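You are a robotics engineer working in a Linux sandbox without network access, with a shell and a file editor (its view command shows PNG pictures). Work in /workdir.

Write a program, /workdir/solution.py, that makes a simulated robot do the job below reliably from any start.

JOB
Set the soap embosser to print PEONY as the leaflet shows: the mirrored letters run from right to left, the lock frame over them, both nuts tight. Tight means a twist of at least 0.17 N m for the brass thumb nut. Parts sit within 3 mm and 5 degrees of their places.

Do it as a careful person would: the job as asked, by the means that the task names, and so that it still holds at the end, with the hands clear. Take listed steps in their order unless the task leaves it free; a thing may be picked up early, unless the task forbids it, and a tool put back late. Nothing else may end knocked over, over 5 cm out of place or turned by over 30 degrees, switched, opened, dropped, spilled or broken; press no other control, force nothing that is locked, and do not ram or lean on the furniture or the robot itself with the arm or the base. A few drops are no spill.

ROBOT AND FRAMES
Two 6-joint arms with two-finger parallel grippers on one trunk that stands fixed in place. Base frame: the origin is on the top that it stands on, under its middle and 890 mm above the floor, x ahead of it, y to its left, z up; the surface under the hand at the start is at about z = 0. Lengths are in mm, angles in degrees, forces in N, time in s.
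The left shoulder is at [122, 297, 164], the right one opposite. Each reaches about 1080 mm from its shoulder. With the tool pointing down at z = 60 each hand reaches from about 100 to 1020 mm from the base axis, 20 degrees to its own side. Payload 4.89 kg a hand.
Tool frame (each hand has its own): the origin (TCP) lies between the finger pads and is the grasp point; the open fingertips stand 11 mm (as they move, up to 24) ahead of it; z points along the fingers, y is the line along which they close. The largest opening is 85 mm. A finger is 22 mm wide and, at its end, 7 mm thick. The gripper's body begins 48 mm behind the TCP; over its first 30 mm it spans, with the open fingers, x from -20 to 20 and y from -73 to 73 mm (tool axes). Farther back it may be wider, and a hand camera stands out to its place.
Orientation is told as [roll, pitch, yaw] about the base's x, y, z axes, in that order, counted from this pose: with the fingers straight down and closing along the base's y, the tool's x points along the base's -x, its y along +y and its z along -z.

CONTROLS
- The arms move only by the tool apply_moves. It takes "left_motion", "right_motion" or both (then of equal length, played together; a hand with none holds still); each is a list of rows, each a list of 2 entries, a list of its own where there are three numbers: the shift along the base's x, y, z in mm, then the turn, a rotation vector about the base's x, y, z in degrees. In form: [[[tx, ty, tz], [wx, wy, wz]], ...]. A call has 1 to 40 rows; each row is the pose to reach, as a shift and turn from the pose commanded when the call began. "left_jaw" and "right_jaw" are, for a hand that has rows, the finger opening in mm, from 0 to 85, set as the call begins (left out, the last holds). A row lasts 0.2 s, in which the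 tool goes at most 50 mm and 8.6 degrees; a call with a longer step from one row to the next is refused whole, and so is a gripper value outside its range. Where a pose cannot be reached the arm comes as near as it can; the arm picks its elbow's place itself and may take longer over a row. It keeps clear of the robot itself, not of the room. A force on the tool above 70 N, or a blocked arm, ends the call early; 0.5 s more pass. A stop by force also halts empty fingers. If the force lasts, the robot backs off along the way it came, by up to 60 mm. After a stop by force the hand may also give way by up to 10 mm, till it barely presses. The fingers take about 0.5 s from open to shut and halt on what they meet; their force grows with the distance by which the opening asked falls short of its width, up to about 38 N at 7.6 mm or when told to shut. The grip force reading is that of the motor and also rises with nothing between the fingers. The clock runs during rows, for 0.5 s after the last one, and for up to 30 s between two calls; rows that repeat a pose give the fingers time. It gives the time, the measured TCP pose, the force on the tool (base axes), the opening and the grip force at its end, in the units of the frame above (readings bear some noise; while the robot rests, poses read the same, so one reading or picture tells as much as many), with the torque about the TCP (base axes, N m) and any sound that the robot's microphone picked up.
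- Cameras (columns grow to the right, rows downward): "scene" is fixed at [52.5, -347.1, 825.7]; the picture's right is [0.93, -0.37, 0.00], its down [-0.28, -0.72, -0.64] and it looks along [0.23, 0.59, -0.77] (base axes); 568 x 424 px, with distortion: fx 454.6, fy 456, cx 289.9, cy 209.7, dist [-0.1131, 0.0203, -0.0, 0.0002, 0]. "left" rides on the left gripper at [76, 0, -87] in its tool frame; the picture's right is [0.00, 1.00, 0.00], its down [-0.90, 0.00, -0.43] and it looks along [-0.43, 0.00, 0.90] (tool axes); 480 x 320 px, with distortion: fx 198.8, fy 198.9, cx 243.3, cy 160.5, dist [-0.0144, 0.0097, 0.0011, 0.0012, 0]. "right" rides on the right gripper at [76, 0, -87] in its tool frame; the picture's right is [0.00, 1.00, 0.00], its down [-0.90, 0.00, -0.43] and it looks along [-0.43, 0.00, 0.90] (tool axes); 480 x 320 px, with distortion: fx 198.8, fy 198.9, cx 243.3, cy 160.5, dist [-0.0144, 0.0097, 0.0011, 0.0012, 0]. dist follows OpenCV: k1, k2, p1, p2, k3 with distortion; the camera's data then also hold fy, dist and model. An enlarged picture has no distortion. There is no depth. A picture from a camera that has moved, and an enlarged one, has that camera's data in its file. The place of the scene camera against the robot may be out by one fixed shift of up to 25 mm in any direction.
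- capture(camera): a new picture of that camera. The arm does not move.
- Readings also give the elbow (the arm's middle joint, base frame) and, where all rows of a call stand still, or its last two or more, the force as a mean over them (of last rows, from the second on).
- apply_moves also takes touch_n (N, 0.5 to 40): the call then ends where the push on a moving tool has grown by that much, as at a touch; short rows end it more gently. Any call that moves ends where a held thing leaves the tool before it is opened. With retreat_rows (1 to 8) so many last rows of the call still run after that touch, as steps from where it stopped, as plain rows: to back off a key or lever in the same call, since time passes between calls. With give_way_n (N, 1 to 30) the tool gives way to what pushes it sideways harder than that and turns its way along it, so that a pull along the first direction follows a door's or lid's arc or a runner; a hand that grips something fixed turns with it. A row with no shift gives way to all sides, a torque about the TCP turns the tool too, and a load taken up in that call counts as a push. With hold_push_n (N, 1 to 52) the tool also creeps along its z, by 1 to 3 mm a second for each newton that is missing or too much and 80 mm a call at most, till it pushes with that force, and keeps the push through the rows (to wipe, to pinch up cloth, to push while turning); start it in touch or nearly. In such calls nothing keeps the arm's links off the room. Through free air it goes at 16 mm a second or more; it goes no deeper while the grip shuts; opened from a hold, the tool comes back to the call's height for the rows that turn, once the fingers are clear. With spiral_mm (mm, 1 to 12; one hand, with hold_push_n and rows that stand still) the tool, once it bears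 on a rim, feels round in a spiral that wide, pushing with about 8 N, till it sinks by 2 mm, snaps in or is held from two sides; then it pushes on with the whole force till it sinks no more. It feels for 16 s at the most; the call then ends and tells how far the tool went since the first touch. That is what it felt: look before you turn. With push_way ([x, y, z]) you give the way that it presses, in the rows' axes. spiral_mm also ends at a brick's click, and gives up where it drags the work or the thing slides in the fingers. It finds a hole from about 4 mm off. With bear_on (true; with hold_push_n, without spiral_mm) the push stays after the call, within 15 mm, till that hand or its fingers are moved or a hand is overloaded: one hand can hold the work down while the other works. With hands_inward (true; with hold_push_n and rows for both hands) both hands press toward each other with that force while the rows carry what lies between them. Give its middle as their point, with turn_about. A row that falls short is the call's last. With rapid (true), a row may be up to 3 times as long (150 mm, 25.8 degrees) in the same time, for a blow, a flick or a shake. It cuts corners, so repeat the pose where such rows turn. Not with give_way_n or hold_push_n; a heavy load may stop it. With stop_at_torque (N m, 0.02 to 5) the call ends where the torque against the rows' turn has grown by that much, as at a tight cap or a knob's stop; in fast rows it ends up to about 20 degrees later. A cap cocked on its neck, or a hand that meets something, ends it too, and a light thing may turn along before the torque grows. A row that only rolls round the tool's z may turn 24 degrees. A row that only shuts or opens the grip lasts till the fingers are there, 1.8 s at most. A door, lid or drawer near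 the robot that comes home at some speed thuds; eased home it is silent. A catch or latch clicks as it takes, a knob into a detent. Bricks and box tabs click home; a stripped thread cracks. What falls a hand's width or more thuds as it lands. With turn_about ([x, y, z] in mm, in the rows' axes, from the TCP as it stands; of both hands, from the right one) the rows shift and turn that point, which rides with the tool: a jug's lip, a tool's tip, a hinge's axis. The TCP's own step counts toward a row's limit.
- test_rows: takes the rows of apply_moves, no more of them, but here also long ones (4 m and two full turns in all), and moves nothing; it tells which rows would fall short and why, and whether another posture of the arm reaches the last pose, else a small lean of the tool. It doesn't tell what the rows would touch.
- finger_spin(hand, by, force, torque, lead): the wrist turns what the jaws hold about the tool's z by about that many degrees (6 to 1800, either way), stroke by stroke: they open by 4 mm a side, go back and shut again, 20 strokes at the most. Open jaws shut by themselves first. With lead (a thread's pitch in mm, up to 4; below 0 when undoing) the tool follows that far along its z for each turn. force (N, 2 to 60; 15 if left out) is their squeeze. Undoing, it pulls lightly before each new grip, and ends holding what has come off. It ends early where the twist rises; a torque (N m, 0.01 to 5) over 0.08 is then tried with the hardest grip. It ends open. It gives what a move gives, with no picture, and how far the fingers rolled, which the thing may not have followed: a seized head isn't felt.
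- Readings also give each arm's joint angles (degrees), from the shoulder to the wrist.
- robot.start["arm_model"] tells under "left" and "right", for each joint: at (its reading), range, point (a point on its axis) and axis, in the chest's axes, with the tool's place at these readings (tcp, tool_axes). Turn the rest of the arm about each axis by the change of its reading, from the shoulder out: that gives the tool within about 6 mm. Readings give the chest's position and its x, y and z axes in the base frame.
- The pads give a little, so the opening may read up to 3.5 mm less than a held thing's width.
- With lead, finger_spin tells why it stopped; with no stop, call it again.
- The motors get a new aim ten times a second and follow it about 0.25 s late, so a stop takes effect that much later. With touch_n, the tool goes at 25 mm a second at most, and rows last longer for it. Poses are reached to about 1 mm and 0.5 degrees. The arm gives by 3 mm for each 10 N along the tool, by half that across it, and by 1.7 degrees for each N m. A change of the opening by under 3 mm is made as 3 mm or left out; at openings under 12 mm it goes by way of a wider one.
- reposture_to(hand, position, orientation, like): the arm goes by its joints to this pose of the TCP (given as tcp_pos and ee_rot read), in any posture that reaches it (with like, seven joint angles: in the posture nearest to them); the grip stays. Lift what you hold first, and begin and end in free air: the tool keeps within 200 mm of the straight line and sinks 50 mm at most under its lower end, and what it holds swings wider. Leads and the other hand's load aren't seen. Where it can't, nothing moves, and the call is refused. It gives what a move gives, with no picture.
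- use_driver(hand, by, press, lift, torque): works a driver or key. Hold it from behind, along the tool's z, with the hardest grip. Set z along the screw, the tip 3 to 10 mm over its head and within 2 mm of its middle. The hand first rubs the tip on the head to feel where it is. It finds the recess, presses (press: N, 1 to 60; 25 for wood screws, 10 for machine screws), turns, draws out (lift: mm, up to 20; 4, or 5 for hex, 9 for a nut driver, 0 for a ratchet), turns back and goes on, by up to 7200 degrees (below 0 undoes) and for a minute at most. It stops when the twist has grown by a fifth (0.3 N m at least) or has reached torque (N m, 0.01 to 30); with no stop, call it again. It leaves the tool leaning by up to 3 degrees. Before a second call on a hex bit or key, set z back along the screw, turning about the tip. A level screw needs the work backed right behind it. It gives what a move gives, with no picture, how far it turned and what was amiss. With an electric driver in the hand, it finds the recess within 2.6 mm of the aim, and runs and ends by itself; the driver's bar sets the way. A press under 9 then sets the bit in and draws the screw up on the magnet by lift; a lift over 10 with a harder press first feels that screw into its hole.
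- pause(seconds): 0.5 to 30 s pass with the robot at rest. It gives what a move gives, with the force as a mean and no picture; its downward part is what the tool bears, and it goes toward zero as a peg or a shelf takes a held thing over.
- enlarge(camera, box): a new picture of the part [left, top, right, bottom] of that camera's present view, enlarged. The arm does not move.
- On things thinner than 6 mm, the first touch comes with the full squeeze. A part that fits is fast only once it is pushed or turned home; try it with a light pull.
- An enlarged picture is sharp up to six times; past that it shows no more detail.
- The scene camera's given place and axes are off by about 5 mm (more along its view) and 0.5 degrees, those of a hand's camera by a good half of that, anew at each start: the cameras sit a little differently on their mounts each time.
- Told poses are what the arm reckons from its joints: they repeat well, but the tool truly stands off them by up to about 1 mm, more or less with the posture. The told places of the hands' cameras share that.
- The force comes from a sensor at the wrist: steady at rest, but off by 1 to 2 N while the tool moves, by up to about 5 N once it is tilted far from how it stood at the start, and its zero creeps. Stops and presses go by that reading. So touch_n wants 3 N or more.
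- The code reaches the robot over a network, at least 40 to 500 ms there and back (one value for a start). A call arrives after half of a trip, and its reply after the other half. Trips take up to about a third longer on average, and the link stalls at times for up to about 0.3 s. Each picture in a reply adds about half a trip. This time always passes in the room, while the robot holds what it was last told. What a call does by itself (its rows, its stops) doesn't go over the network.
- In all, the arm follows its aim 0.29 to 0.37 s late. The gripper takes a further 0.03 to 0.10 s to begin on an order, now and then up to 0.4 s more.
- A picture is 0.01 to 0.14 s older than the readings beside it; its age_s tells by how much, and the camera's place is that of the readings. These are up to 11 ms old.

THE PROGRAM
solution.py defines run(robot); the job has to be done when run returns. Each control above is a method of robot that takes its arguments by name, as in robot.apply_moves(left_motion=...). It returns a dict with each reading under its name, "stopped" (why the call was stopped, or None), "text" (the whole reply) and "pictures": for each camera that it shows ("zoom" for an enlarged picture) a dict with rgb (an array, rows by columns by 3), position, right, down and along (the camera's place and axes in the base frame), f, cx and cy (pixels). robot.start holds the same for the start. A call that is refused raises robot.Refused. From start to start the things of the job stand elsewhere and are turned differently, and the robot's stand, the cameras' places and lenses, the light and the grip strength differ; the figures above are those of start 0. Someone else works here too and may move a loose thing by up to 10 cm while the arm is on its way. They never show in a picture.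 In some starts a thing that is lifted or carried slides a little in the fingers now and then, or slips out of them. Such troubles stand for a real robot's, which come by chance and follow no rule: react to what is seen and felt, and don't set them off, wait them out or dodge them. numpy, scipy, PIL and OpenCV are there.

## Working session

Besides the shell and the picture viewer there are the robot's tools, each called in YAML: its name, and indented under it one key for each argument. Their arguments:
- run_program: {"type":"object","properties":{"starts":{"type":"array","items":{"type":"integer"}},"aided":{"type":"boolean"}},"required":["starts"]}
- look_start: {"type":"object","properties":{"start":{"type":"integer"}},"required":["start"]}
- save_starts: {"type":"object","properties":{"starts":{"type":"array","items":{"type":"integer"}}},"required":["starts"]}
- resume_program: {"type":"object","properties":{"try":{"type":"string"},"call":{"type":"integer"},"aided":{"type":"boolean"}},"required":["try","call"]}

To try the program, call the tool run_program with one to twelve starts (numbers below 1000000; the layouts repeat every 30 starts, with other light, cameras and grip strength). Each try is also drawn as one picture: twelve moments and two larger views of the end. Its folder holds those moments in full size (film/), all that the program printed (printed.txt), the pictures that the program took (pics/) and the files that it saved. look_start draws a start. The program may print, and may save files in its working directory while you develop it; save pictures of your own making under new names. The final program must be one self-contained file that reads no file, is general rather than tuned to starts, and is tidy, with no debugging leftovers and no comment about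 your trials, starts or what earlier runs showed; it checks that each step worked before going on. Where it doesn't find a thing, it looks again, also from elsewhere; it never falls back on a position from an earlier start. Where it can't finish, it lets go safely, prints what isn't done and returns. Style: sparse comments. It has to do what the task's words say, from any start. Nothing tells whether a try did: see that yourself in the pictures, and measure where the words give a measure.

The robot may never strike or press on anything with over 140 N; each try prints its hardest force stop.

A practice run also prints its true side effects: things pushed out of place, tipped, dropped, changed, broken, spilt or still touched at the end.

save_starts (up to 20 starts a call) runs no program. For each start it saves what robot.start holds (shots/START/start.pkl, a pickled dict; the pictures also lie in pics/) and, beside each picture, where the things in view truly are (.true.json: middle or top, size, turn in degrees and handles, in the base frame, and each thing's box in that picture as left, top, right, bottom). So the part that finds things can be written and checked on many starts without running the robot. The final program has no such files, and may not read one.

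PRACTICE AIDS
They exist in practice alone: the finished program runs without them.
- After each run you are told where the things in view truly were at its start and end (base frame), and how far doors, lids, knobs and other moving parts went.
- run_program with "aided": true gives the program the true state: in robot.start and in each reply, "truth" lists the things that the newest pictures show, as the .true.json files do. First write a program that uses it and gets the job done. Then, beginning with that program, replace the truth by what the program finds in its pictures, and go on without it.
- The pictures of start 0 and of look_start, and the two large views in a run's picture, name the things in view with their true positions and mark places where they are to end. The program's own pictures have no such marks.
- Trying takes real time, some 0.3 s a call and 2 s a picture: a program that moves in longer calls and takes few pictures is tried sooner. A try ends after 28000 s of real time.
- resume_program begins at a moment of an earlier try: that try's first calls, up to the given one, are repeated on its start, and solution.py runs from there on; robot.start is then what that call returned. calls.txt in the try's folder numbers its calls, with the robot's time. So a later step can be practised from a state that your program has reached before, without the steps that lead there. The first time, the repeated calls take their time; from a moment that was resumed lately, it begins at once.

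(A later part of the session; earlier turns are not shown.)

View /workdir/pics/m.png

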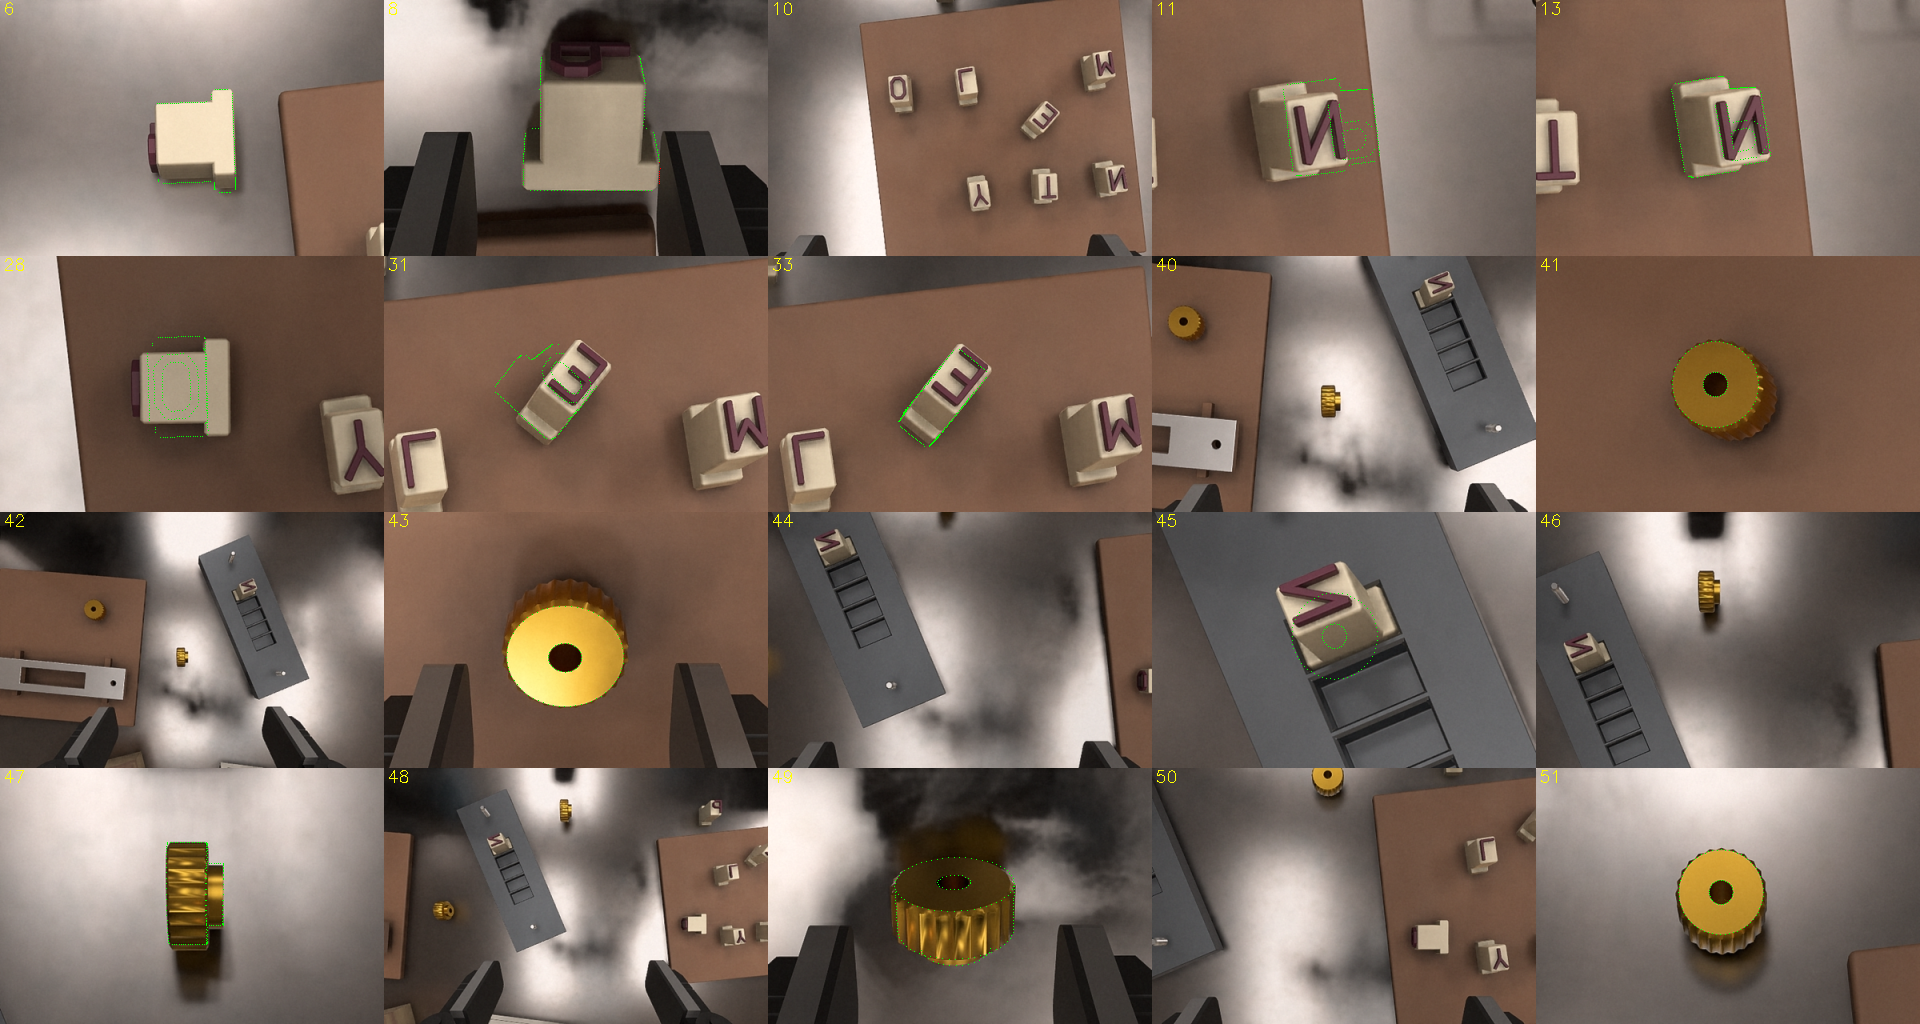

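```bash
cd /workdir && cat build.py && wc -l dev/*.py && cat dev/p1_model.py dev/p2_vision.py
```

```text
import re,sys
final='final' in sys.argv
src=''.join(open(f'/workdir/dev/{p}.py').read().rstrip('\n')+'\n\n' for p in ('p1_model','p2_vision','p3_hand','p4_job')).rstrip('\n')+'\n'
if final: src=re.sub(r'^ *#D .*\n','',src,flags=re.M)
else:
    src=re.sub(r'^( *)#D ',r'\1',src,flags=re.M)+open('/workdir/dev/p5_debug.py').read()
    for f in sys.argv[1:]: src+='\n'+open(f).read()
compile(src,'solution.py','exec')
open('/workdir/solution.py','w').write(src); print(len(src.split('\n')),'lines')
    21 dev/clear.py
    50 dev/core0.py
    28 dev/e1.py
    23 dev/e2.py
    27 dev/e3.py
    32 dev/e4.py
    20 dev/e5.py
    17 dev/m1.py
    11 dev/m2.py
    33 dev/m3.py
    87 dev/m4.py
    15 dev/off.py
   274 dev/p1_model.py
   244 dev/p2_vision.py
   157 dev/p3_hand.py
   539 dev/p4_job.py
    62 dev/p5_debug.py
    19 dev/sh.py
     8 dev/show.py
    32 dev/t1.py
    29 dev/t2.py
     5 dev/t3.py
    31 dev/t4.py
    16 dev/t5.py
     8 dev/t6.py
    19 dev/t7.py
     5 dev/t8.py
    15 dev/t9.py
   100 dev/v0.py
    23 dev/x_res.py
    20 dev/x_side.py
  1970 total
"""Sets the soap embosser to PEONY: letters into the pockets, lock frame over them, both nuts tight.

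Every part is located by fitting its edges to enlarged pictures of the hand cameras. A part's frame has
its origin in the middle of its underside. A hand's frame has z up and the camera on its -x side.
"""
import re
from collections import Counter
from functools import lru_cache
from itertools import product

import cv2
import numpy as np
from numpy.linalg import inv, norm
from scipy.ndimage import gaussian_filter1d, maximum_filter
from scipy.spatial.transform import Rotation

WORD = "PEONY"

BASE_TOP, POCKET_FLOOR, PITCH = 20.0, 14.0, 17.0
STUD_X, STUD_TOP, THREAD = 78.1, 36.3, 1.0
BOARD_TOP, RAIL_TOP = 8.0, 15.0
BLOCK_X, BODY_Y, FOOT_Y = 6.84, 9.56, 13.05
FOOT_TOP, BODY_TOP, LETTER_TOP, STROKE, CAP = 7.0, 24.2, 26.35, 0.94, 0.6
FRAME_TOP, FRAME_SEAT = 8.0, 21.0
NUT_TOP, COLLAR_TOP, NUT_RADIUS = 15.0, 4.5, 12.5

# Strokes of the mirrored letters, in halves of a letter's width and height.
STROKES = {
    "P": [[(1, -1), (1, 1), (-.5, 1), (-1, .7), (-1, .2), (-.5, -.1), (1, -.1)]],
    "E": [[(-1, 1), (1, 1), (1, -1), (-1, -1)], [(1, 0), (-.5, 0)]],
    "O": [[(.5, 1), (-.5, 1), (-1, .6), (-1, -.6), (-.5, -1), (.5, -1), (1, -.6), (1, .6), (.5, 1)]],
    "N": [[(-1, 1), (-1, -1), (1, 1), (1, -1)]],
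    "Y": [[(-1, 1), (0, 0), (1, 1)], [(0, 0), (0, -1)]],
    "T": [[(-1, 1), (1, 1)], [(0, 1), (0, -1)]],
    "L": [[(1, 1), (1, -1), (-1, -1)]],
    "M": [[(-1, -1), (-1, 1), (0, -.1), (1, 1), (1, -1)]],
}
SAME_UPSIDE_DOWN = "ON"


# ---------------------------------------------------------------- geometry

def wrap(angle, period=360):
    return (angle + period / 2) % period - period / 2


def pose(x=0.0, y=0.0, z=0.0, yaw=0.0, pitch=0.0, roll=0.0):
    T = np.eye(4)
    T[:3, :3] = Rotation.from_euler("xyz", [roll, pitch, yaw], degrees=True).as_matrix()
    T[:3, 3] = x, y, z
    return T


def nudge(step):
    T = np.eye(4)
    T[:3, :3] = cv2.Rodrigues(np.radians(step[3:6]))[0]
    T[:3, 3] = step[:3]
    return T


def apply(T, points):
    return np.asarray(points, float) @ T[:3, :3].T + T[:3, 3]


def yaw_of(T):
    return np.degrees(np.arctan2(T[1, 0] - T[0, 1], T[0, 0] + T[1, 1]))


def apart(A, B):
    """Distance and angle between two poses."""
    D = inv(A) @ B
    return norm(D[:3, 3]), np.degrees(Rotation.from_matrix(D[:3, :3]).magnitude())


def raised(T, dz):
    return pose(z=dz) @ T


def box(T, low, high):
    return inv(T), np.array(low, float), np.array(high, float)


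def hidden(eye, points, boxes):
    """Which points lie behind one of the boxes, seen from the eye."""
    out = np.zeros(points.shape[:-1], bool)
    for into, low, high in boxes:
        start = apply(into, eye)
        ray = apply(into, points) - start + 1e-9
        a, b = (low - start) / ray, (high - start) / ray
        enter, leave = np.minimum(a, b).max(-1), np.maximum(a, b).min(-1)
        out |= (enter < leave) & (enter < 1) & (leave > 0)
    return out


# ---------------------------------------------------------------- edge models
# An edge sample is a row: point, tangent, outward direction, and the sign of the outward
# change of brightness (0 where it may be either).

def line(a, b, outward, sign, step, trim=0.0):
    a, b = np.array(a, float), np.array(b, float)
    length = norm(b - a)
    along = (b - a) / length
    s = np.linspace(trim, length - trim, max(2, int(length / step)))
    return np.c_[a + s[:, None] * along, np.tile([*along, *outward, sign], (len(s), 1))]


def rectangle(x, z, half_x, half_y, sign, step, trim):
    sides = []
    for k in (-1, 1):
        sides.append(line([x - half_x, k * half_y, z], [x + half_x, k * half_y, z], [0, k, 0], sign, step, trim))
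        sides.append(line([x + k * half_x, -half_y, z], [x + k * half_x, half_y, z], [k, 0, 0], sign, step, trim))
    return np.vstack(sides)


def ring(x, z, radius, sign, count):
    a = np.arange(count) * 2 * np.pi / count
    c, s, o = np.cos(a), np.sin(a), np.zeros(count)
    return np.c_[x + radius * c, radius * s, o + z, -s, c, o, c, s, o, o + sign]


def facing(edges, eye):
    return ((eye - edges[:, :3]) * edges[:, 6:9]).sum(1) > 0


def moved(T, edges):
    R = T[:3, :3].T
    return np.c_[apply(T, edges[:, :3]), edges[:, 3:6] @ R, edges[:, 6:9] @ R, edges[:, 9]]


@lru_cache(None)
def strokes(letter):
    paths = [np.array(path) * [4.33, 6.86] for path in STROKES[letter]]
    return [(a, b) for path in paths for a, b in zip(path, path[1:])]


def stroke_distance(letter, xy):
    out = np.inf
    for a, b in strokes(letter):
        s = np.clip((xy - a) @ (b - a) / ((b - a) @ (b - a)), 0, 1)
        out = np.minimum(out, norm(xy - a - s[..., None] * (b - a), axis=-1))
    return out


@lru_cache(None)
def letter_outline(letter):
    sides = []
    for a, b in strokes(letter):
        along = (b - a) / norm(b - a)
        across = np.array([-along[1], along[0]])
        for n in (across, -across):
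            sides.append(line([*(a + STROKE * n), 0], [*(b + STROKE * n), 0], [*n, 0], 1, 0.6, 0.2))
        for end, n in ((a - CAP * along, -along), (b + CAP * along, along)):
            sides.append(line([*(end - 0.4 * across), 0], [*(end + 0.4 * across), 0], [*n, 0], 1, 0.25))
    return np.vstack(sides)


def letter_edges(letter, eye):
    """The outline of the raised letter; it is darker than the block's top."""
    edges = letter_outline(letter).copy()
    if eye[2] < LETTER_TOP + 20:
        return edges[:0]
    edges[:, 2] = np.where(facing(edges, eye), BODY_TOP, LETTER_TOP)
    beside = edges[:, :3] + 0.6 * edges[:, 6:9]
    ray = (eye - beside) / (eye - beside)[:, 2:]
    keep = np.ones(len(edges), bool)
    for z in np.linspace(LETTER_TOP, BODY_TOP, 4):
        xy = (beside + ray * (z - beside[:, 2:]))[:, :2]
        keep &= stroke_distance(letter, xy) > STROKE + 0.4
    inside = ([BLOCK_X, BODY_Y] - abs(xy)).min(1)
    edges[inside < 0, 9] = 0
    return edges[keep & ((inside > 0.5) | (inside < -0.7))]


BLOCK_BOXES = (([-BLOCK_X, -BODY_Y, FOOT_TOP], [BLOCK_X, BODY_Y, BODY_TOP]),
               ([-BLOCK_X, -FOOT_Y, 0.75], [BLOCK_X, FOOT_Y, FOOT_TOP]))


def block_boxes(T):
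    return [box(T, [-BLOCK_X, -BODY_Y, 0], [BLOCK_X, BODY_Y, LETTER_TOP]), box(T, *BLOCK_BOXES[1])]


def block_outline(eye, rounding=0.7):
    """The outline of a block's body and foot against what lies behind them."""
    axes, sides = np.eye(3), []
    for low, high in BLOCK_BOXES:
        middle, half = np.add(high, low) / 2, np.subtract(high, low) / 2
        for a, i, j in ((0, 1, 2), (1, 2, 0), (2, 0, 1)):
            for u, v in ((1, 1), (1, -1), (-1, 1), (-1, -1)):
                core = middle + u * axes[i] * (half[i] - rounding) + v * axes[j] * (half[j] - rounding)
                sight = eye - core
                if (u * sight[i] > 0) == (v * sight[j] > 0):
                    continue
                n = np.cross(axes[a], sight)
                n *= np.sign(u * n[i] + v * n[j]) / norm(n)
                ends = [core + rounding * n + k * half[a] * axes[a] for k in (-1, 1)]
                sides.append(line(*ends, n, 0, 0.7, 1.4))
    edges = np.vstack(sides)
    beside = edges[:, :3] + 0.7 * edges[:, 6:9]
    own = [box(np.eye(4), *b) for b in BLOCK_BOXES] + [box(np.eye(4), [-6.2, -8.2, 9], [6.2, 8.2, LETTER_TOP])]
    return edges[~hidden(eye, eye + 2 * (beside - eye), own)]


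def block_model(letter):
    return lambda eye: np.vstack([letter_edges(letter, eye), block_outline(eye)])


FRAME_EDGES = np.vstack([rectangle(0, FRAME_TOP, 92, 19.7, 0, 2, 2), rectangle(0, FRAME_TOP, 42, 10.7, 1, 1.5, 1.5),
                         ring(-STUD_X, FRAME_TOP, 3.9, 1, 24), ring(STUD_X, FRAME_TOP, 3.9, 1, 24)])
NUT_EDGES = np.vstack([ring(0, NUT_TOP, 11.75, 0, 64), ring(0, NUT_TOP, 3.33, 1, 32)])
BASE_EDGES = rectangle(0, BASE_TOP, 100, 35, 0, 2.5, 3)


def frame_model(eye):
    return FRAME_EDGES


def nut_model(eye):
    return NUT_EDGES


def nut_outline(eye):
    """The rims and flanks of a nut's knurled disc and collar, seen from any side."""
    sides = []
    for low, high, radius in ((COLLAR_TOP, NUT_TOP, 12.0), (0, COLLAR_TOP, 7.3)):
        for z, open_face in ((low, eye[2] < low), (high, eye[2] > high)):
            rim = ring(0, z, radius, 0, int(5 * radius))
            sides.append(rim[facing(rim, eye) | open_face])
        if norm(eye[:2]) > 2 * radius:
            for k in (-1, 1):
                a = np.arctan2(eye[1], eye[0]) + k * np.arccos(radius / norm(eye[:2]))
                n = np.array([np.cos(a), np.sin(a), 0])
                sides.append(line(radius * n + [0, 0, low], radius * n + [0, 0, high], n, 0, 0.7, 0.7))
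    sides += [ring(0, z, 3.33, 1, 24) for z in (0, NUT_TOP) if (eye[2] - z) * (z - 1) > 0.4 * norm(eye) * abs(z - 1)]
    edges = np.vstack(sides)
    own = [box(pose(yaw=a), [-r, -0.41 * r, low], [r, 0.41 * r, high]) for a in (0, 45, 90, 135)
           for low, high, r in ((COLLAR_TOP + 0.2, NUT_TOP - 0.2, 11), (0.2, COLLAR_TOP, 6.6))]
    return edges[~hidden(eye, edges[:, :3], own)]


def frame_boxes(T):
    return [box(T, [-92.5, y, 0], [92.5, y + 10.3, FRAME_TOP]) for y in (-20.4, 10.1)] + \
           [box(T, [x, -20.4, 0], [x + 51, 20.4, FRAME_TOP]) for x in (-92.5, 41.5)]


def nut_boxes(T):
    return [box(T @ pose(yaw=a), [-12.5, -5.5, 0], [12.5, 5.5, NUT_TOP]) for a in (0, 45, 90, 135)]


def pocket(letter):
    return pose(x=(2 - WORD.index(letter)) * PITCH, z=POCKET_FLOOR)


class Assembly:
    """What has been put on the base so far, and how that looks."""

    def __init__(self):
        self.letters, self.frame, self.nuts = [], None, []

    def boxes(self, T):
        out = [b for c in self.letters for b in block_boxes(T @ pocket(c))]
        out += [] if self.frame is None else frame_boxes(T @ self.frame)
        return out + [b for nut in self.nuts for b in nut_boxes(T @ raised(nut.seat, nut.height))]

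    def model(self, eye):
        lower = rectangle(0, 0.4, 100, 35, 0, 5, 3)
        edges = [BASE_EDGES, lower[facing(lower, eye)]] + [ring(k * STUD_X, STUD_TOP, 2.0, 0, 24) for k in (-1, 1)]
        edges += [rectangle(pocket(c)[0, 3], BASE_TOP, 7.97, 14.18, 1, 1.5, 1.0)
                  for c in WORD if c not in self.letters]
        if self.frame is not None:
            edges.append(moved(self.frame, rectangle(0, FRAME_TOP + 0.05, 92, 19.7, 0, 4, 2)))
        edges = np.vstack(edges)
        edges = [edges[~hidden(eye, edges[:, :3], self.boxes(np.eye(4)))]]
        edges += [moved(pocket(c), letter_edges(c, eye - pocket(c)[:3, 3]))[::5] for c in self.letters]
        return np.vstack(edges)

# ---------------------------------------------------------------- vision

def fingertip(gap):
    """How far the fingertips stand below the TCP."""
    return np.interp(gap, [0, 19, 25, 40, 60, 85], [24.3, 24.2, 24.0, 22.7, 19.0, 11.0])


def finger_boxes(T, gap):
    tip, inner = -fingertip(gap), gap / 2 - 0.9
    out = [box(T, [-22, -75, 38], [22, 75, 120])]
    for side in (T, T @ pose(yaw=180)):
        out += [box(side, [-8.5, inner - 0.4, tip - 0.5], [8.5, inner + 9, tip + 8]),
                box(side, [-11.5, inner - 0.4, tip + 6], [11.5, inner + 10, 40]),
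                box(side, [-14, inner + 3, tip + 11], [14, inner + 21, 40]),
                box(side, [-20, inner + 3, 12], [20, 75, 40])]
    return out


class View:
    """An enlarged picture. The lens corrections are: shift, turn, focal length and centre (both in %)."""

    def __init__(self, picture, lens, blockers):
        self.rgb = picture["rgb"].astype(np.float32)
        self.told = np.eye(4)
        axes = np.array([picture["right"], picture["down"], picture["along"]]).T
        self.told[:3, :3] = Rotation.from_matrix(axes).as_matrix()
        self.told[:3, 3] = picture["position"]
        self.f = picture["f"]
        self.centre = np.array([picture["cx"], picture["cy"]]) - 0.5
        self.lens, self.blockers = lens, blockers

    @property
    def eye(self):
        return apply(self.told, self.lens[:3])

    def project(self, points, lens=None):
        lens = self.lens if lens is None else lens
        q = apply(inv(self.told @ nudge(lens)), points)
        return self.centre + self.f * ((1 + lens[6] / 100) * q[..., :2] / np.maximum(q[..., 2:], 1) + lens[7:] / 100)

    def sees(self, points, margin=3):
        uv = self.project(points)
        inside = ((uv >= margin) & (uv < np.array(self.rgb.shape[1::-1]) - margin)).all(-1)
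        return inside & ~hidden(self.eye, points, self.blockers)

    def sample(self, uv):
        uv = uv.astype(np.float32)
        return cv2.remap(self.rgb, uv[..., 0], uv[..., 1], cv2.INTER_LINEAR, borderMode=cv2.BORDER_REPLICATE)

    def flatten(self, T, half_x, half_y, res):
        """The picture laid onto the xy plane of T (columns along x): colours, points, and what is in view."""
        x, y = np.meshgrid(*[np.arange(-int(h / res), int(h / res) + 1) * res for h in (half_x, half_y)])
        points = apply(T, np.dstack([x, y, 0 * x]))
        blur = 0.4 * res * self.f / norm(T[:3, 3] - self.eye)
        uv = self.project(points).astype(np.float32)
        rgb = cv2.GaussianBlur(self.rgb, (0, 0), blur) if blur > 0.6 else self.rgb
        flat = cv2.remap(rgb, uv[..., 0], uv[..., 1], cv2.INTER_LINEAR, borderMode=cv2.BORDER_REPLICATE)
        return flat, points, self.sees(points)

    def trace(self, model, T, reach):
        """For each visible sample of the model, the strongest edge within reach (mm) across it."""
        local = model(apply(inv(T), self.eye))
        local = local[self.sees(apply(T, local[:, :3]))]
        if len(local) == 0:
            return None
        edges = moved(T, local)
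        uv = self.project(edges[:, :3])
        along = self.project(edges[:, :3] + 0.1 * edges[:, 3:6]) - uv
        along /= norm(along, axis=1)[:, None] + 1e-9
        across = np.c_[-along[:, 1], along[:, 0]]
        outward = self.project(edges[:, :3] + 0.1 * edges[:, 6:9]) - uv
        across *= np.where((outward * across).sum(1) < 0, -1, 1)[:, None]
        scale = self.f / norm(edges[:, :3] - self.eye, axis=1)
        width = np.maximum(reach * scale, 1.5)[:, None]
        s = np.arange(-np.ceil(width.max()) - 3, np.ceil(width.max()) + 3.1, 0.5)
        profile = sum(self.sample(uv[:, None] + s[None, :, None] * across[:, None] + k * along[:, None])
                      for k in (-1.5, 0, 1.5)) / 3
        slope = 2 * gaussian_filter1d(profile, 1.8, axis=1, order=1)
        sign = local[:, 9:]
        strength = np.where(sign == 0, norm(slope, axis=2) / 3 ** 0.5, sign * slope.mean(2))
        peak = (strength >= np.roll(strength, 1, 1)) & (strength > np.roll(strength, -1, 1)) & (abs(s) <= width)
        merit = np.where(peak, np.sqrt(np.maximum(strength, 0)) * np.exp(-0.5 * (s / width) ** 2), 0)
        k, rows = merit.argmax(1).clip(1, len(s) - 2), np.arange(len(uv))
        a, b, c = strength[rows, k - 1], strength[rows, k], strength[rows, k + 1]
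        offset = s[k] + 0.25 * np.clip((a - c) / (a - 2 * b + c - 1e-9), -1, 1)
        found = (merit.max(1) > 0) & (b > 0.8 + 0.012 * profile[rows, k].mean(1))
        return Trace(self, local[:, :3], uv + offset[:, None] * across, across, 0.3 + 0.05 * scale, scale, found)


class Trace:
    """Edges found in one view, each paired with its point of the model."""

    def __init__(self, view, points, uv, across, noise, scale, found):
        self.view, self.directions = view, across.T @ across
        self.points, self.uv, self.across = points[found], uv[found], across[found]
        self.noise, self.scale = noise[found], scale[found]

    def misses(self, T, lens=None):
        return ((self.view.project(apply(T, self.points), lens) - self.uv) * self.across).sum(1) / self.noise


def adjust(misses, x, sigma, spread):
    """Robust least squares on the misses, with the prior x = 0 +- sigma."""
    for _ in range(4):
        r = misses(x)
        J = np.array([misses(x + 1e-3 * e) - r for e in np.eye(len(x))]).T / 1e-3
        w = 0.15 / (1 + (r / spread) ** 2)
        x = x - np.linalg.solve(J.T @ (w[:, None] * J) + np.diag(sigma ** -2), J.T @ (w * r) + x / sigma ** 2)
    return x


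def support(traces, T):
    """The share of the visible model that has an edge where it belongs, in the direction where that is least."""
    shares = []
    for t in traces:
        good = t.across[abs(t.misses(T)) * t.noise < 0.6 + 0.25 * t.scale]
        shares.append(np.linalg.eigvals(np.linalg.solve(t.directions + 2 * np.eye(2), good.T @ good)).real.min())
    return np.mean(shares)


def fit(views, model, start, sigma, reaches=(2.0, 1.0, 0.5, 0.3)):
    """The pose near start (+- sigma, in its own axes) at which the model fits the views, and its support."""
    x, sigma = np.zeros(6), np.array(sigma, float)
    for reach in reaches:
        traces = [t for t in (v.trace(model, start @ nudge(x), reach) for v in views) if t]
        if sum(len(t.uv) for t in traces) < 12:
            return start, 0.0
        spread = np.concatenate([np.maximum(1, 0.35 * reach * t.scale / t.noise) for t in traces])
        x = adjust(lambda y: np.concatenate([t.misses(start @ nudge(y)) for t in traces]), x, sigma, spread)
    return start @ nudge(x), support(traces, start @ nudge(x))


def best(fits):
    return max(fits, key=lambda f: f[1])


def fit_base(view, model, guess, sigma):
    """The base has many parallel edges, so the fit is begun from several places."""
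    rough, _ = fit([view], model, guess, sigma, (6, 3, 1.5))
    starts = [rough @ pose(x=x) for x in (0, -PITCH, PITCH)] + [guess]
    found = best(fit([view], model, T, sigma, (2, 1.2, 0.7, 0.4)) for T in starts)
    if found[1] < 0.55:
        starts = [guess @ pose(x, y) for x in (-6, 0, 6) for y in (-6, 0, 6)]
        found = best([found] + [fit([view], model, T, sigma, (3, 1.5, 0.8, 0.4)) for T in starts])
    return found


def calibrate(views, model, start):
    """The camera's corrections and the base's pose, from views of the base at several turns and heights."""
    sigma = np.array([5, 5, 0.01, 0.05, 0.05, 3, 3, 3, 5, 0.5, 0.5, 0.5, 1.0, 0.5, 0.5])
    x = np.r_[np.zeros(6), views[0].lens]
    poses = [fit_base(v, model, start, (5, 5, 6, 0.3, 0.3, 2))[0] for v in views]
    for reach in (1.5, 1.5, 0.8, 0.5, 0.3):
        traces = [t for t in (v.trace(model, T, reach) for v, T in zip(views, poses)) if t]
        if len(traces) < len(views):
            return views[0].lens, start, 0.0
        spread = np.concatenate([np.maximum(1, reach * t.scale / t.noise / 2) for t in traces])
        for factor in (5, 1):
            x = adjust(lambda y: np.concatenate([t.misses(start @ nudge(y), y[6:]) for t in traces]),
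                       x, sigma, factor * spread)
        poses = [start @ nudge(x)] * len(views)
        for v in views:
            v.lens = x[6:]
    return x[6:], poses[0], support(traces, poses[0])


def peaks(score, size, count, least):
    rows, cols = np.nonzero((score == maximum_filter(score, size)) & (score > least))
    order = np.argsort(-score[rows, cols])[:count]
    return list(zip(rows[order], cols[order]))


def search(view, edges, centre, half, res, yaws, count=3):
    """Likely poses of a level part: its edges, all at one height, matched by direction over an area."""
    top = np.median(edges[:, 2])
    edges = edges[abs(edges[:, 2] - top) < 1]
    flat, points, seen = view.flatten(raised(pose(*centre), top), *half, res)
    flat = cv2.GaussianBlur(flat, (0, 0), 0.7)
    gradient = cv2.Sobel(flat, cv2.CV_32F, 1, 0) / 8 + 1j * cv2.Sobel(flat, cv2.CV_32F, 0, 1) / 8
    field = (gradient ** 2).mean(2) / ((abs(gradient) ** 2).mean(2) + (1.5 + 0.02 * flat.mean(2)) ** 2)
    field = (field * cv2.erode(seen.astype(np.uint8), np.ones((3, 3)))).astype(np.complex64)
    weight = 1 / ((edges[:, 6:8] @ edges[:, 6:8].T) ** 2).sum(1) / 2
    radius = int(norm(edges[:, :2], axis=1).max() / res) + 2
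    best, best_yaw = np.full(seen.shape, -1.0), np.zeros(seen.shape)
    for yaw in yaws:
        turned = moved(pose(yaw=yaw), edges)
        kernel = np.zeros((2 * radius + 1,) * 2, np.complex64)
        cols, rows = (np.round(turned[:, :2] / res).astype(int) + radius).T
        np.add.at(kernel, (rows, cols), weight * (turned[:, 6] + 1j * turned[:, 7]) ** 2)
        score = sum(cv2.filter2D(part(field).copy(), -1, part(kernel).copy(), borderType=cv2.BORDER_CONSTANT)
                    for part in (np.real, np.imag))
        best_yaw[score > best] = yaw
        best = np.maximum(best, score)
    return [pose(*points[p][:2], centre[2], best_yaw[p]) for p in peaks(best, int(12 / res), count, 0.1)]


def ink(rgb):
    """Two measures of a letter's paint: dark, and purple."""
    r, g, b = np.moveaxis(rgb, -1, 0)
    return [-g, (r + b - 2 * g) / (r + g + b + 30)]


@lru_cache(None)
def letter_template(letter):
    xy = np.dstack(np.meshgrid(np.arange(-12, 13) * 0.5, np.arange(-18, 19) * 0.5))
    return np.clip((STROKE + 0.7 - stroke_distance(letter, xy)) / 1.0, 0, 1).astype(np.float32)


def read_letter(view, centre):
    """The letter that shows best on an upright block near centre: (score, letter, pose)."""
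    flat, _, _ = view.flatten(raised(pose(*centre), (BODY_TOP + LETTER_TOP) / 2), 20, 20, 0.5)
    channels, best = np.dstack(ink(flat)), (-1.0, None, None)
    for yaw in range(0, 360, 6):
        R = pose(yaw=yaw)[:2, :2]
        turned = cv2.warpAffine(channels, np.c_[R, 40 - R @ [22, 28]], (45, 57), None,
                                cv2.INTER_LINEAR | cv2.WARP_INVERSE_MAP)
        for letter in STROKES:
            score = sum(cv2.matchTemplate(turned[..., k].copy(), letter_template(letter), cv2.TM_CCOEFF_NORMED)
                        for k in (0, 1)) / 2
            _, top, _, at = cv2.minMaxLoc(score)
            if top > best[0]:
                best = top, letter, pose(*centre, yaw) @ pose(*(np.array(at) - 10) * 0.5)
    return best


def spot_letters(view, centre, half):
    """All upright blocks in an area: a list of (score, letter, pose)."""
    flat, points, seen = view.flatten(raised(pose(*centre), BODY_TOP), *half, 0.7)
    dark, purple = ink(cv2.GaussianBlur(flat, (0, 0), 0.7))
    disc = cv2.getStructuringElement(cv2.MORPH_ELLIPSE, (9, 9))
    pale = cv2.morphologyEx(-dark, cv2.MORPH_CLOSE, disc)
    lines = (pale + dark) / (pale + 20) * cv2.morphologyEx(purple, cv2.MORPH_TOPHAT, disc) * seen
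    score = cv2.GaussianBlur(lines, (0, 0), 7)
    found = [read_letter(view, [*points[p][:2], centre[2]]) for p in peaks(score, 15, 20, 0.1 * score.max())]
    return sorted([f for f in found if f[0] > 0.55], key=lambda f: -f[0])


def clutter(view, centre, half, res):
    """A map of the edges in an area, and its points. What is out of view counts half."""
    flat, points, seen = view.flatten(pose(*centre), *half, res)
    flat = cv2.GaussianBlur(flat, (0, 0), 0.7)
    slope = norm(np.dstack(np.gradient(flat, axis=(0, 1))), axis=2) / (flat.mean(2) + 20)
    return np.where(seen, np.clip(slope / 0.1 - 0.5, 0, 1), 0.5), points
```

```bash
cd /workdir && cat dev/p3_hand.py && cat dev/p5_debug.py && cat dev/x_res.py && cat dev/off.py
```

```text
# ---------------------------------------------------------------- motion

WRIST_RANGE, WRIST_OFFSET = 168, 134
NEAREST, ROOMY, FARTHEST = 165, 260, 930


class Trouble(Exception):
    """A step did not work out."""


class Hand:
    """One arm. A place is x, y, z, yaw, pitch, roll, with the yaw counted on as the wrist turns."""

    def __init__(self, robot, side, readings):
        self.robot, self.side, self.readings = robot, side, readings
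        self.sign = 1 if side == "left" else -1
        self.axis = np.add(robot.start["arm_model"][side]["point"][0], robot.start["chest position"])[:2]
        self.lens, self.calibrated, self.parked = np.zeros(9), False, False
        self.part, self.held = None, None
        self.whole = View(robot.start["pictures"][side], self.lens, [])
        self.camera = inv(self.T) @ self.whole.told

    def call(self, control, **arguments):
        reply = getattr(self.robot, control)(**arguments)
        self.readings.update(reply)
        return reply

    def reading(self, name):
        return self.readings[f"{self.side}_{name}"]

    @property
    def gap(self):
        return self.reading("finger_gap")

    @property
    def place(self):
        roll, pitch, yaw = self.reading("ee_rot")
        joints = self.reading("joint angles")
        turned = self.sign * (joints[6] - joints[0])
        return np.r_[self.reading("tcp_pos"), turned + wrap(yaw - turned), pitch, roll]

    @property
    def T(self):
        return pose(*self.place)

    def easy_yaw(self, xy):
        """The yaw at which the wrist is in the middle of its range."""
        x, y = xy - self.axis
        return np.degrees(np.arctan2(y, x) + self.sign * np.arcsin(min(1, WRIST_OFFSET / np.hypot(x, y))))

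    def place_of(self, T):
        roll, pitch, yaw = Rotation.from_matrix(T[:3, :3]).as_euler("xyz", degrees=True)
        easy = self.easy_yaw(T[:2, 3])
        return np.r_[T[:3, 3], easy + wrap(yaw - easy), pitch, roll]

    def strain(self, T):
        """How awkward a pose is; over 100 where it is out of range."""
        twist = abs(wrap(yaw_of(T) - self.easy_yaw(T[:2, 3])))
        distance = norm(T[:2, 3] - self.axis)
        out = twist > WRIST_RANGE or not NEAREST < distance < FARTHEST
        overhang = max(0, apply(T, [[-95, 0, 0], [0, -70, 0], [0, 70, 0]])[:, 0].max() - 410)
        stretch = max(0, distance - 750, ROOMY - distance)
        return 100 * out + (twist / WRIST_RANGE) ** 4 + overhang / 20 + stretch / 100

    def path(self, goals, step, turn, ease=False):
        places = [self.place]
        for goal in map(self.place_of, goals):
            start = places[-1]
            length = max(norm((goal - start)[:3]) / step, norm((goal - start)[3:]) / turn)
            s = np.linspace(0, 1, int(length * (1.5 if ease else 1)) + 2)[1:, None]
            part = start + (3 * s ** 2 - 2 * s ** 3 if ease else s) * (goal - start)
            least = min(norm(start[:2] - self.axis), norm(goal[:2] - self.axis), ROOMY)
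            out = part[:, :2] - self.axis
            part[:, :2] = self.axis + out * np.maximum(1, least / norm(out, axis=1))[:, None]
            places += list(part)
        return places[1:]

    def rows(self, places):
        T = self.T
        turns = [Rotation.from_matrix(pose(*p)[:3, :3] @ T[:3, :3].T).as_rotvec(degrees=True) for p in places]
        return {f"{self.side}_motion": [[(p[:3] - T[:3, 3]).tolist(), w.tolist()] for p, w in zip(places, turns)]}

    def reaches(self, *goals):
        try:
            return "would fall short" not in self.robot.test_rows(**self.rows(self.path(goals, 250, 70)))["text"]
        except self.robot.Refused:
            return False

    def play(self, places, jaw=None, **options):
        """Moves through the places; tells whether something stopped the move."""
        if jaw is not None:
            options[f"{self.side}_jaw"] = jaw
        self.parked = False
        for first in range(0, len(places), 40):
            stopped = self.call("apply_moves", **self.rows(places[first:first + 40]), **options)["stopped"]
            if self.part and self.gap < self.part.width / 2:
                self.part = None
                raise Trouble("it slipped out of the fingers")
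            if stopped:
                return True
        return False

    def move(self, *goals, jaw=None):
        stopped = self.play(self.path(goals, 42, 7.5, ease=True), jaw)
        if stopped or apart(self.T, goals[-1])[0] > 8:
            raise Trouble(f"the {self.side} arm did not get there: {self.readings['stopped']}")

    def feel(self, goal, step, force=5.0):
        """Moves slowly; tells whether it touched something."""
        return self.play(self.path([goal], step, 1.0), touch_n=force)

    def grip(self, jaw):
        self.play([self.place] * 4, jaw)

    def rise(self, height):
        if self.place[2] < height - 2:
            self.move(raised(self.T, height - self.place[2]))

    def lift(self, height):
        """Raises the held part's underside to that height."""
        self.rise(self.place[2] + height - (self.T @ self.held)[2, 3])

    def travel(self, goal, height, jaw=None):
        """Goes to goal, never across lower than height."""
        self.rise(height)
        self.move(raised(goal, max(0, height - goal[2, 3])), *([goal] if goal[2, 3] < height else []), jaw=jaw)

    def square_up(self, goal, slack):
        """Turns too small for the wrist to follow are made by turning away and back."""
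        for _ in range(3):
            miss = wrap(yaw_of(goal) - yaw_of(self.T))
            if abs(miss) < slack:
                break
            if abs(miss) < 1.2:
                self.move(self.T @ pose(yaw=-np.sign(miss) * 1.5))
            self.move(goal)

    def park(self):
        if not self.parked:
            self.rise(120)
            x, y, z = self.place[:3]
            self.move(pose(min(x, 360), y, max(z, 340), self.place[3]) if x < 400 else pose(x, y, max(z, 340)),
                      pose(400, self.sign * 286, 400), pose(330, self.sign * 250, 640))
            self.parked = True

    def look(self, T, half_x, half_y, top=0.0):
        """An enlarged picture of the box of that size standing on T."""
        corners = [[x * half_x, y * half_y, z] for x in (-1, 1) for y in (-1, 1) for z in (0, top)]
        q = apply(inv(self.T @ self.camera @ nudge(self.lens)), apply(T, corners))
        size = np.array(self.whole.rgb.shape[1::-1])
        uv = np.clip(self.whole.centre + self.whole.f * q[:, :2] / np.maximum(q[:, 2:], 1), 0, size)
        half = size / 2 * np.clip((np.ptp(uv, axis=0) / size).max(), 1 / 6, 1)
        middle = np.clip((uv.min(0) + uv.max(0)) / 2, half, size - half)
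        area = np.r_[middle - half, middle + half].round().astype(int).tolist()
        picture = self.call("enlarge", camera=self.side, box=area)["pictures"]["zoom"]
        return View(picture, self.lens, finger_boxes(self.T, self.gap))


# ---- development only
import pickle, time, traceback
np.set_printoptions(precision=2, suppress=True, linewidth=200)
_log = open('log.txt', 'w'); _n = [0]; _calls = [0]; _t = [0]; _truth = {}
def _fmt(a):
    if isinstance(a, np.ndarray) and a.shape == (4, 4):
        e = Rotation.from_matrix(a[:3, :3]).as_euler('xyz', degrees=True)
        return '<%.2f %.2f %.2f | %.2f %.2f %.2f>' % (*a[:3, 3], *e[::-1])
    if isinstance(a, (float, np.floating)): return '%.2f' % a
    return str(a)
def log(*a): print('[%d %.0fs p%d]' % (_calls[0], _t[0], _n[0]), *map(_fmt, a), file=_log, flush=True)
def show(v, model, T):
    local = model(apply(inv(T), v.eye)); P = apply(T, local[:, :3])
    v.rec['marks'] = (v.project(P), v.sees(P)); v.rec['fit'] = T; v.rec['blockers'] = v.blockers
    pickle.dump(v.rec, open('%03d.pkl' % v.rec['n'], 'wb'))
def state(j): log('STATE', dict(lens=[h.lens.round(3).tolist() for h in j.hands], axis=[h.axis.round(1).tolist() for h in j.hands], parked=[h.parked for h in j.hands], hand=j.hands.index(j.hand), base=[*j.base[:2, 3].round(2).tolist(), 0, round(float(yaw_of(j.base)), 2)]))
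def resumed(robot, S, letters=WORD, framed=False, nuts=0):
    class R:
        def __getattr__(s, k): return getattr(robot, k)
    r = R(); r.start = dict(robot.start)
    pics = {}
    for side in ('right', 'left'):
        rep = robot.capture(camera=side); pics[side] = rep['pictures'][side]; r.start.update(rep)
    r.start.update(robot.pause(seconds=0.5))
    r.start['pictures'] = pics; r.start['chest position'] = [0, 0, 0]
    r.start['arm_model'] = {side: {'point': [[*a, 0]]} for side, a in zip(('right', 'left'), S['axis'])}
    j = Job(r)
    for h, l, p in zip(j.hands, S['lens'], S['parked']): h.lens, h.parked, h.calibrated = np.array(l), p, True
    j.hand = j.hands[S['hand']]; j.base = pose(*S['base']); j.built.letters = list(letters); j.built.frame = pose(z=FRAME_SEAT) if framed else None; j.built.nuts = j.nuts[:nuts]
    return j
_look = Hand.look
def _look2(self, *a, **k):
    v = _look(self, *a, **k); _n[0] += 1
    v.rec = dict(self.readings['pictures']['zoom'], n=_n[0], hand=self.side, T=self.T, gap=self.gap, lens=self.lens, blockers=v.blockers,
                 held=self.held if self.part else None, truth=self.readings.get('truth'), asked=a)
    pickle.dump(v.rec, open('%03d.pkl' % _n[0], 'wb'))
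    if self.part and v.rec['truth']:
        for t in v.rec['truth']:
            if ('block' in t['name'] or 'nut' in t['name'] or t['name'] == 'lock frame') and norm(np.array(t['centre']) - self.place[:3]) < 42:
                log('   truth in hand', t['name'], apply(inv(self.T), t['centre']).round(1), 'yaw', round(wrap(t['yaw'] - self.place[3], 180)), 'tilt', t.get('tilt'))
    return v
Hand.look = _look2
_call = Hand.call
def _call2(self, control, **k):
    r = _call(self, control, **k); _calls[0] += 1; _t[0] = r.get('t', _t[0])
    if r.get('stopped') and 'as much as was asked' not in r['stopped'] and 'it sank' not in r['stopped']: log('STOPPED', control, r['stopped'], self.T, self.gap)
    for line_ in r['text'].split('\n'):
        if 'sound' in line_.lower() or 'heard' in line_.lower(): log('SOUND', line_)
    return r
Hand.call = _call2
_trouble = Trouble.__init__
def _trouble2(self, *a):
    _trouble(self, *a); log('TROUBLE', *a)
Trouble.__init__ = _trouble2
_run = run
def run(robot):
    try: _run(robot)
    except Exception:
        log(traceback.format_exc()); print(traceback.format_exc()[-600:])
    log('end, cpu', time.process_time())
def run(robot):
    S={'lens': [[-1.663, -0.758, -0.644, 0.079, 0.015, 0.011, -0.241, -0.087, -0.237], [-1.045, 0.087, 5.901, -0.103, -0.47, -0.176, 0.386, -0.352, 0.214]], 'axis': [[60.0, -420.0], [60.0, 420.0]], 'parked': [True, False], 'hand': 1, 'base': [268.18, -61.33, 0, -156.95]}
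    j=resumed(robot,S,letters='')
    def tr(name):
        for t in j.hand.readings.get('truth') or []:
            if name in t['name']: log('   TRUTH', t['name'], t['centre'], t.get('yaw'), t.get('tilt'))
    def tip(part, R, width, gx, tips, top):
        f=j.find(part); tr(part.name[:8].lower() if isinstance(part,Block) else 'nut')
        a=Awkward(f.model, R, top, width, gx, tips, (0,180) if f is part else (0,)); a.T=f.T@inv(R); j.shift(a); log('TIPPED')
    def wrap_(f):
        try: f()
        except Exception:
            log(traceback.format_exc()[-700:])
            try: j.clear()
            except Exception: pass
        j.lost_at=None
    P,E,O,N,Y=j.blocks
    def a(): tip(P,pose(),19,0,12,LETTER_TOP); j.place(P)
    def b(): tip(E,pose(yaw=90),13.5,-2,14,LETTER_TOP); j.place(E)
    def c(): tip(O,pose(),19,0,12,LETTER_TOP); tip(O,pose(yaw=180),26,-7,5.5,13.7); j.place(O)
    def d():
        n=j.nuts[0]; tip(n,pose(),24,0,7,15); tip(n,pose(yaw=180),24,-3,8,24.5); j.fetch(n); j.clear()
    for f in (a,b,c,d): log('=====',f.__name__); wrap_(f)
import pickle,glob,time,sys
for p in ('p1_model','p2_vision','p3_hand','p4_job'): exec(open(f'/workdir/dev/{p}.py').read())
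np.set_printoptions(precision=2,suppress=True,linewidth=200)
sys.path.insert(0,'/workdir'); from mont import mont
def load(run,n,lens=None):
    p=pickle.load(open(glob.glob(f'/workdir/runs/{run}*')[0]+f'/{n:03d}.pkl','rb'))
    v=View(p,p['lens'] if lens is None else lens,p['blockers']); v.p=p; return v
def fm(a):
    e = Rotation.from_matrix(a[:3, :3]).as_euler('xyz', degrees=True)
    return '<%.2f %.2f %.2f | %.2f %.2f %.2f>' % (*a[:3, 3], *e[::-1])
def draw(v,model,T,sc=2):
    im=cv2.resize(v.rgb.astype(np.uint8)[:,:,::-1],None,fx=sc,fy=sc,interpolation=cv2.INTER_CUBIC)
    local=model(apply(inv(T),v.eye)); P=apply(T,local[:,:3]); s=v.sees(P)
    for (u,w),ok in zip(v.project(P),s): cv2.circle(im,(int(round(sc*(u+.5)-.5)),int(round(sc*(w+.5)-.5))),1 if sc>1.5 else 0,(0,255,0) if ok else (0,0,255),-1)
    return im
```

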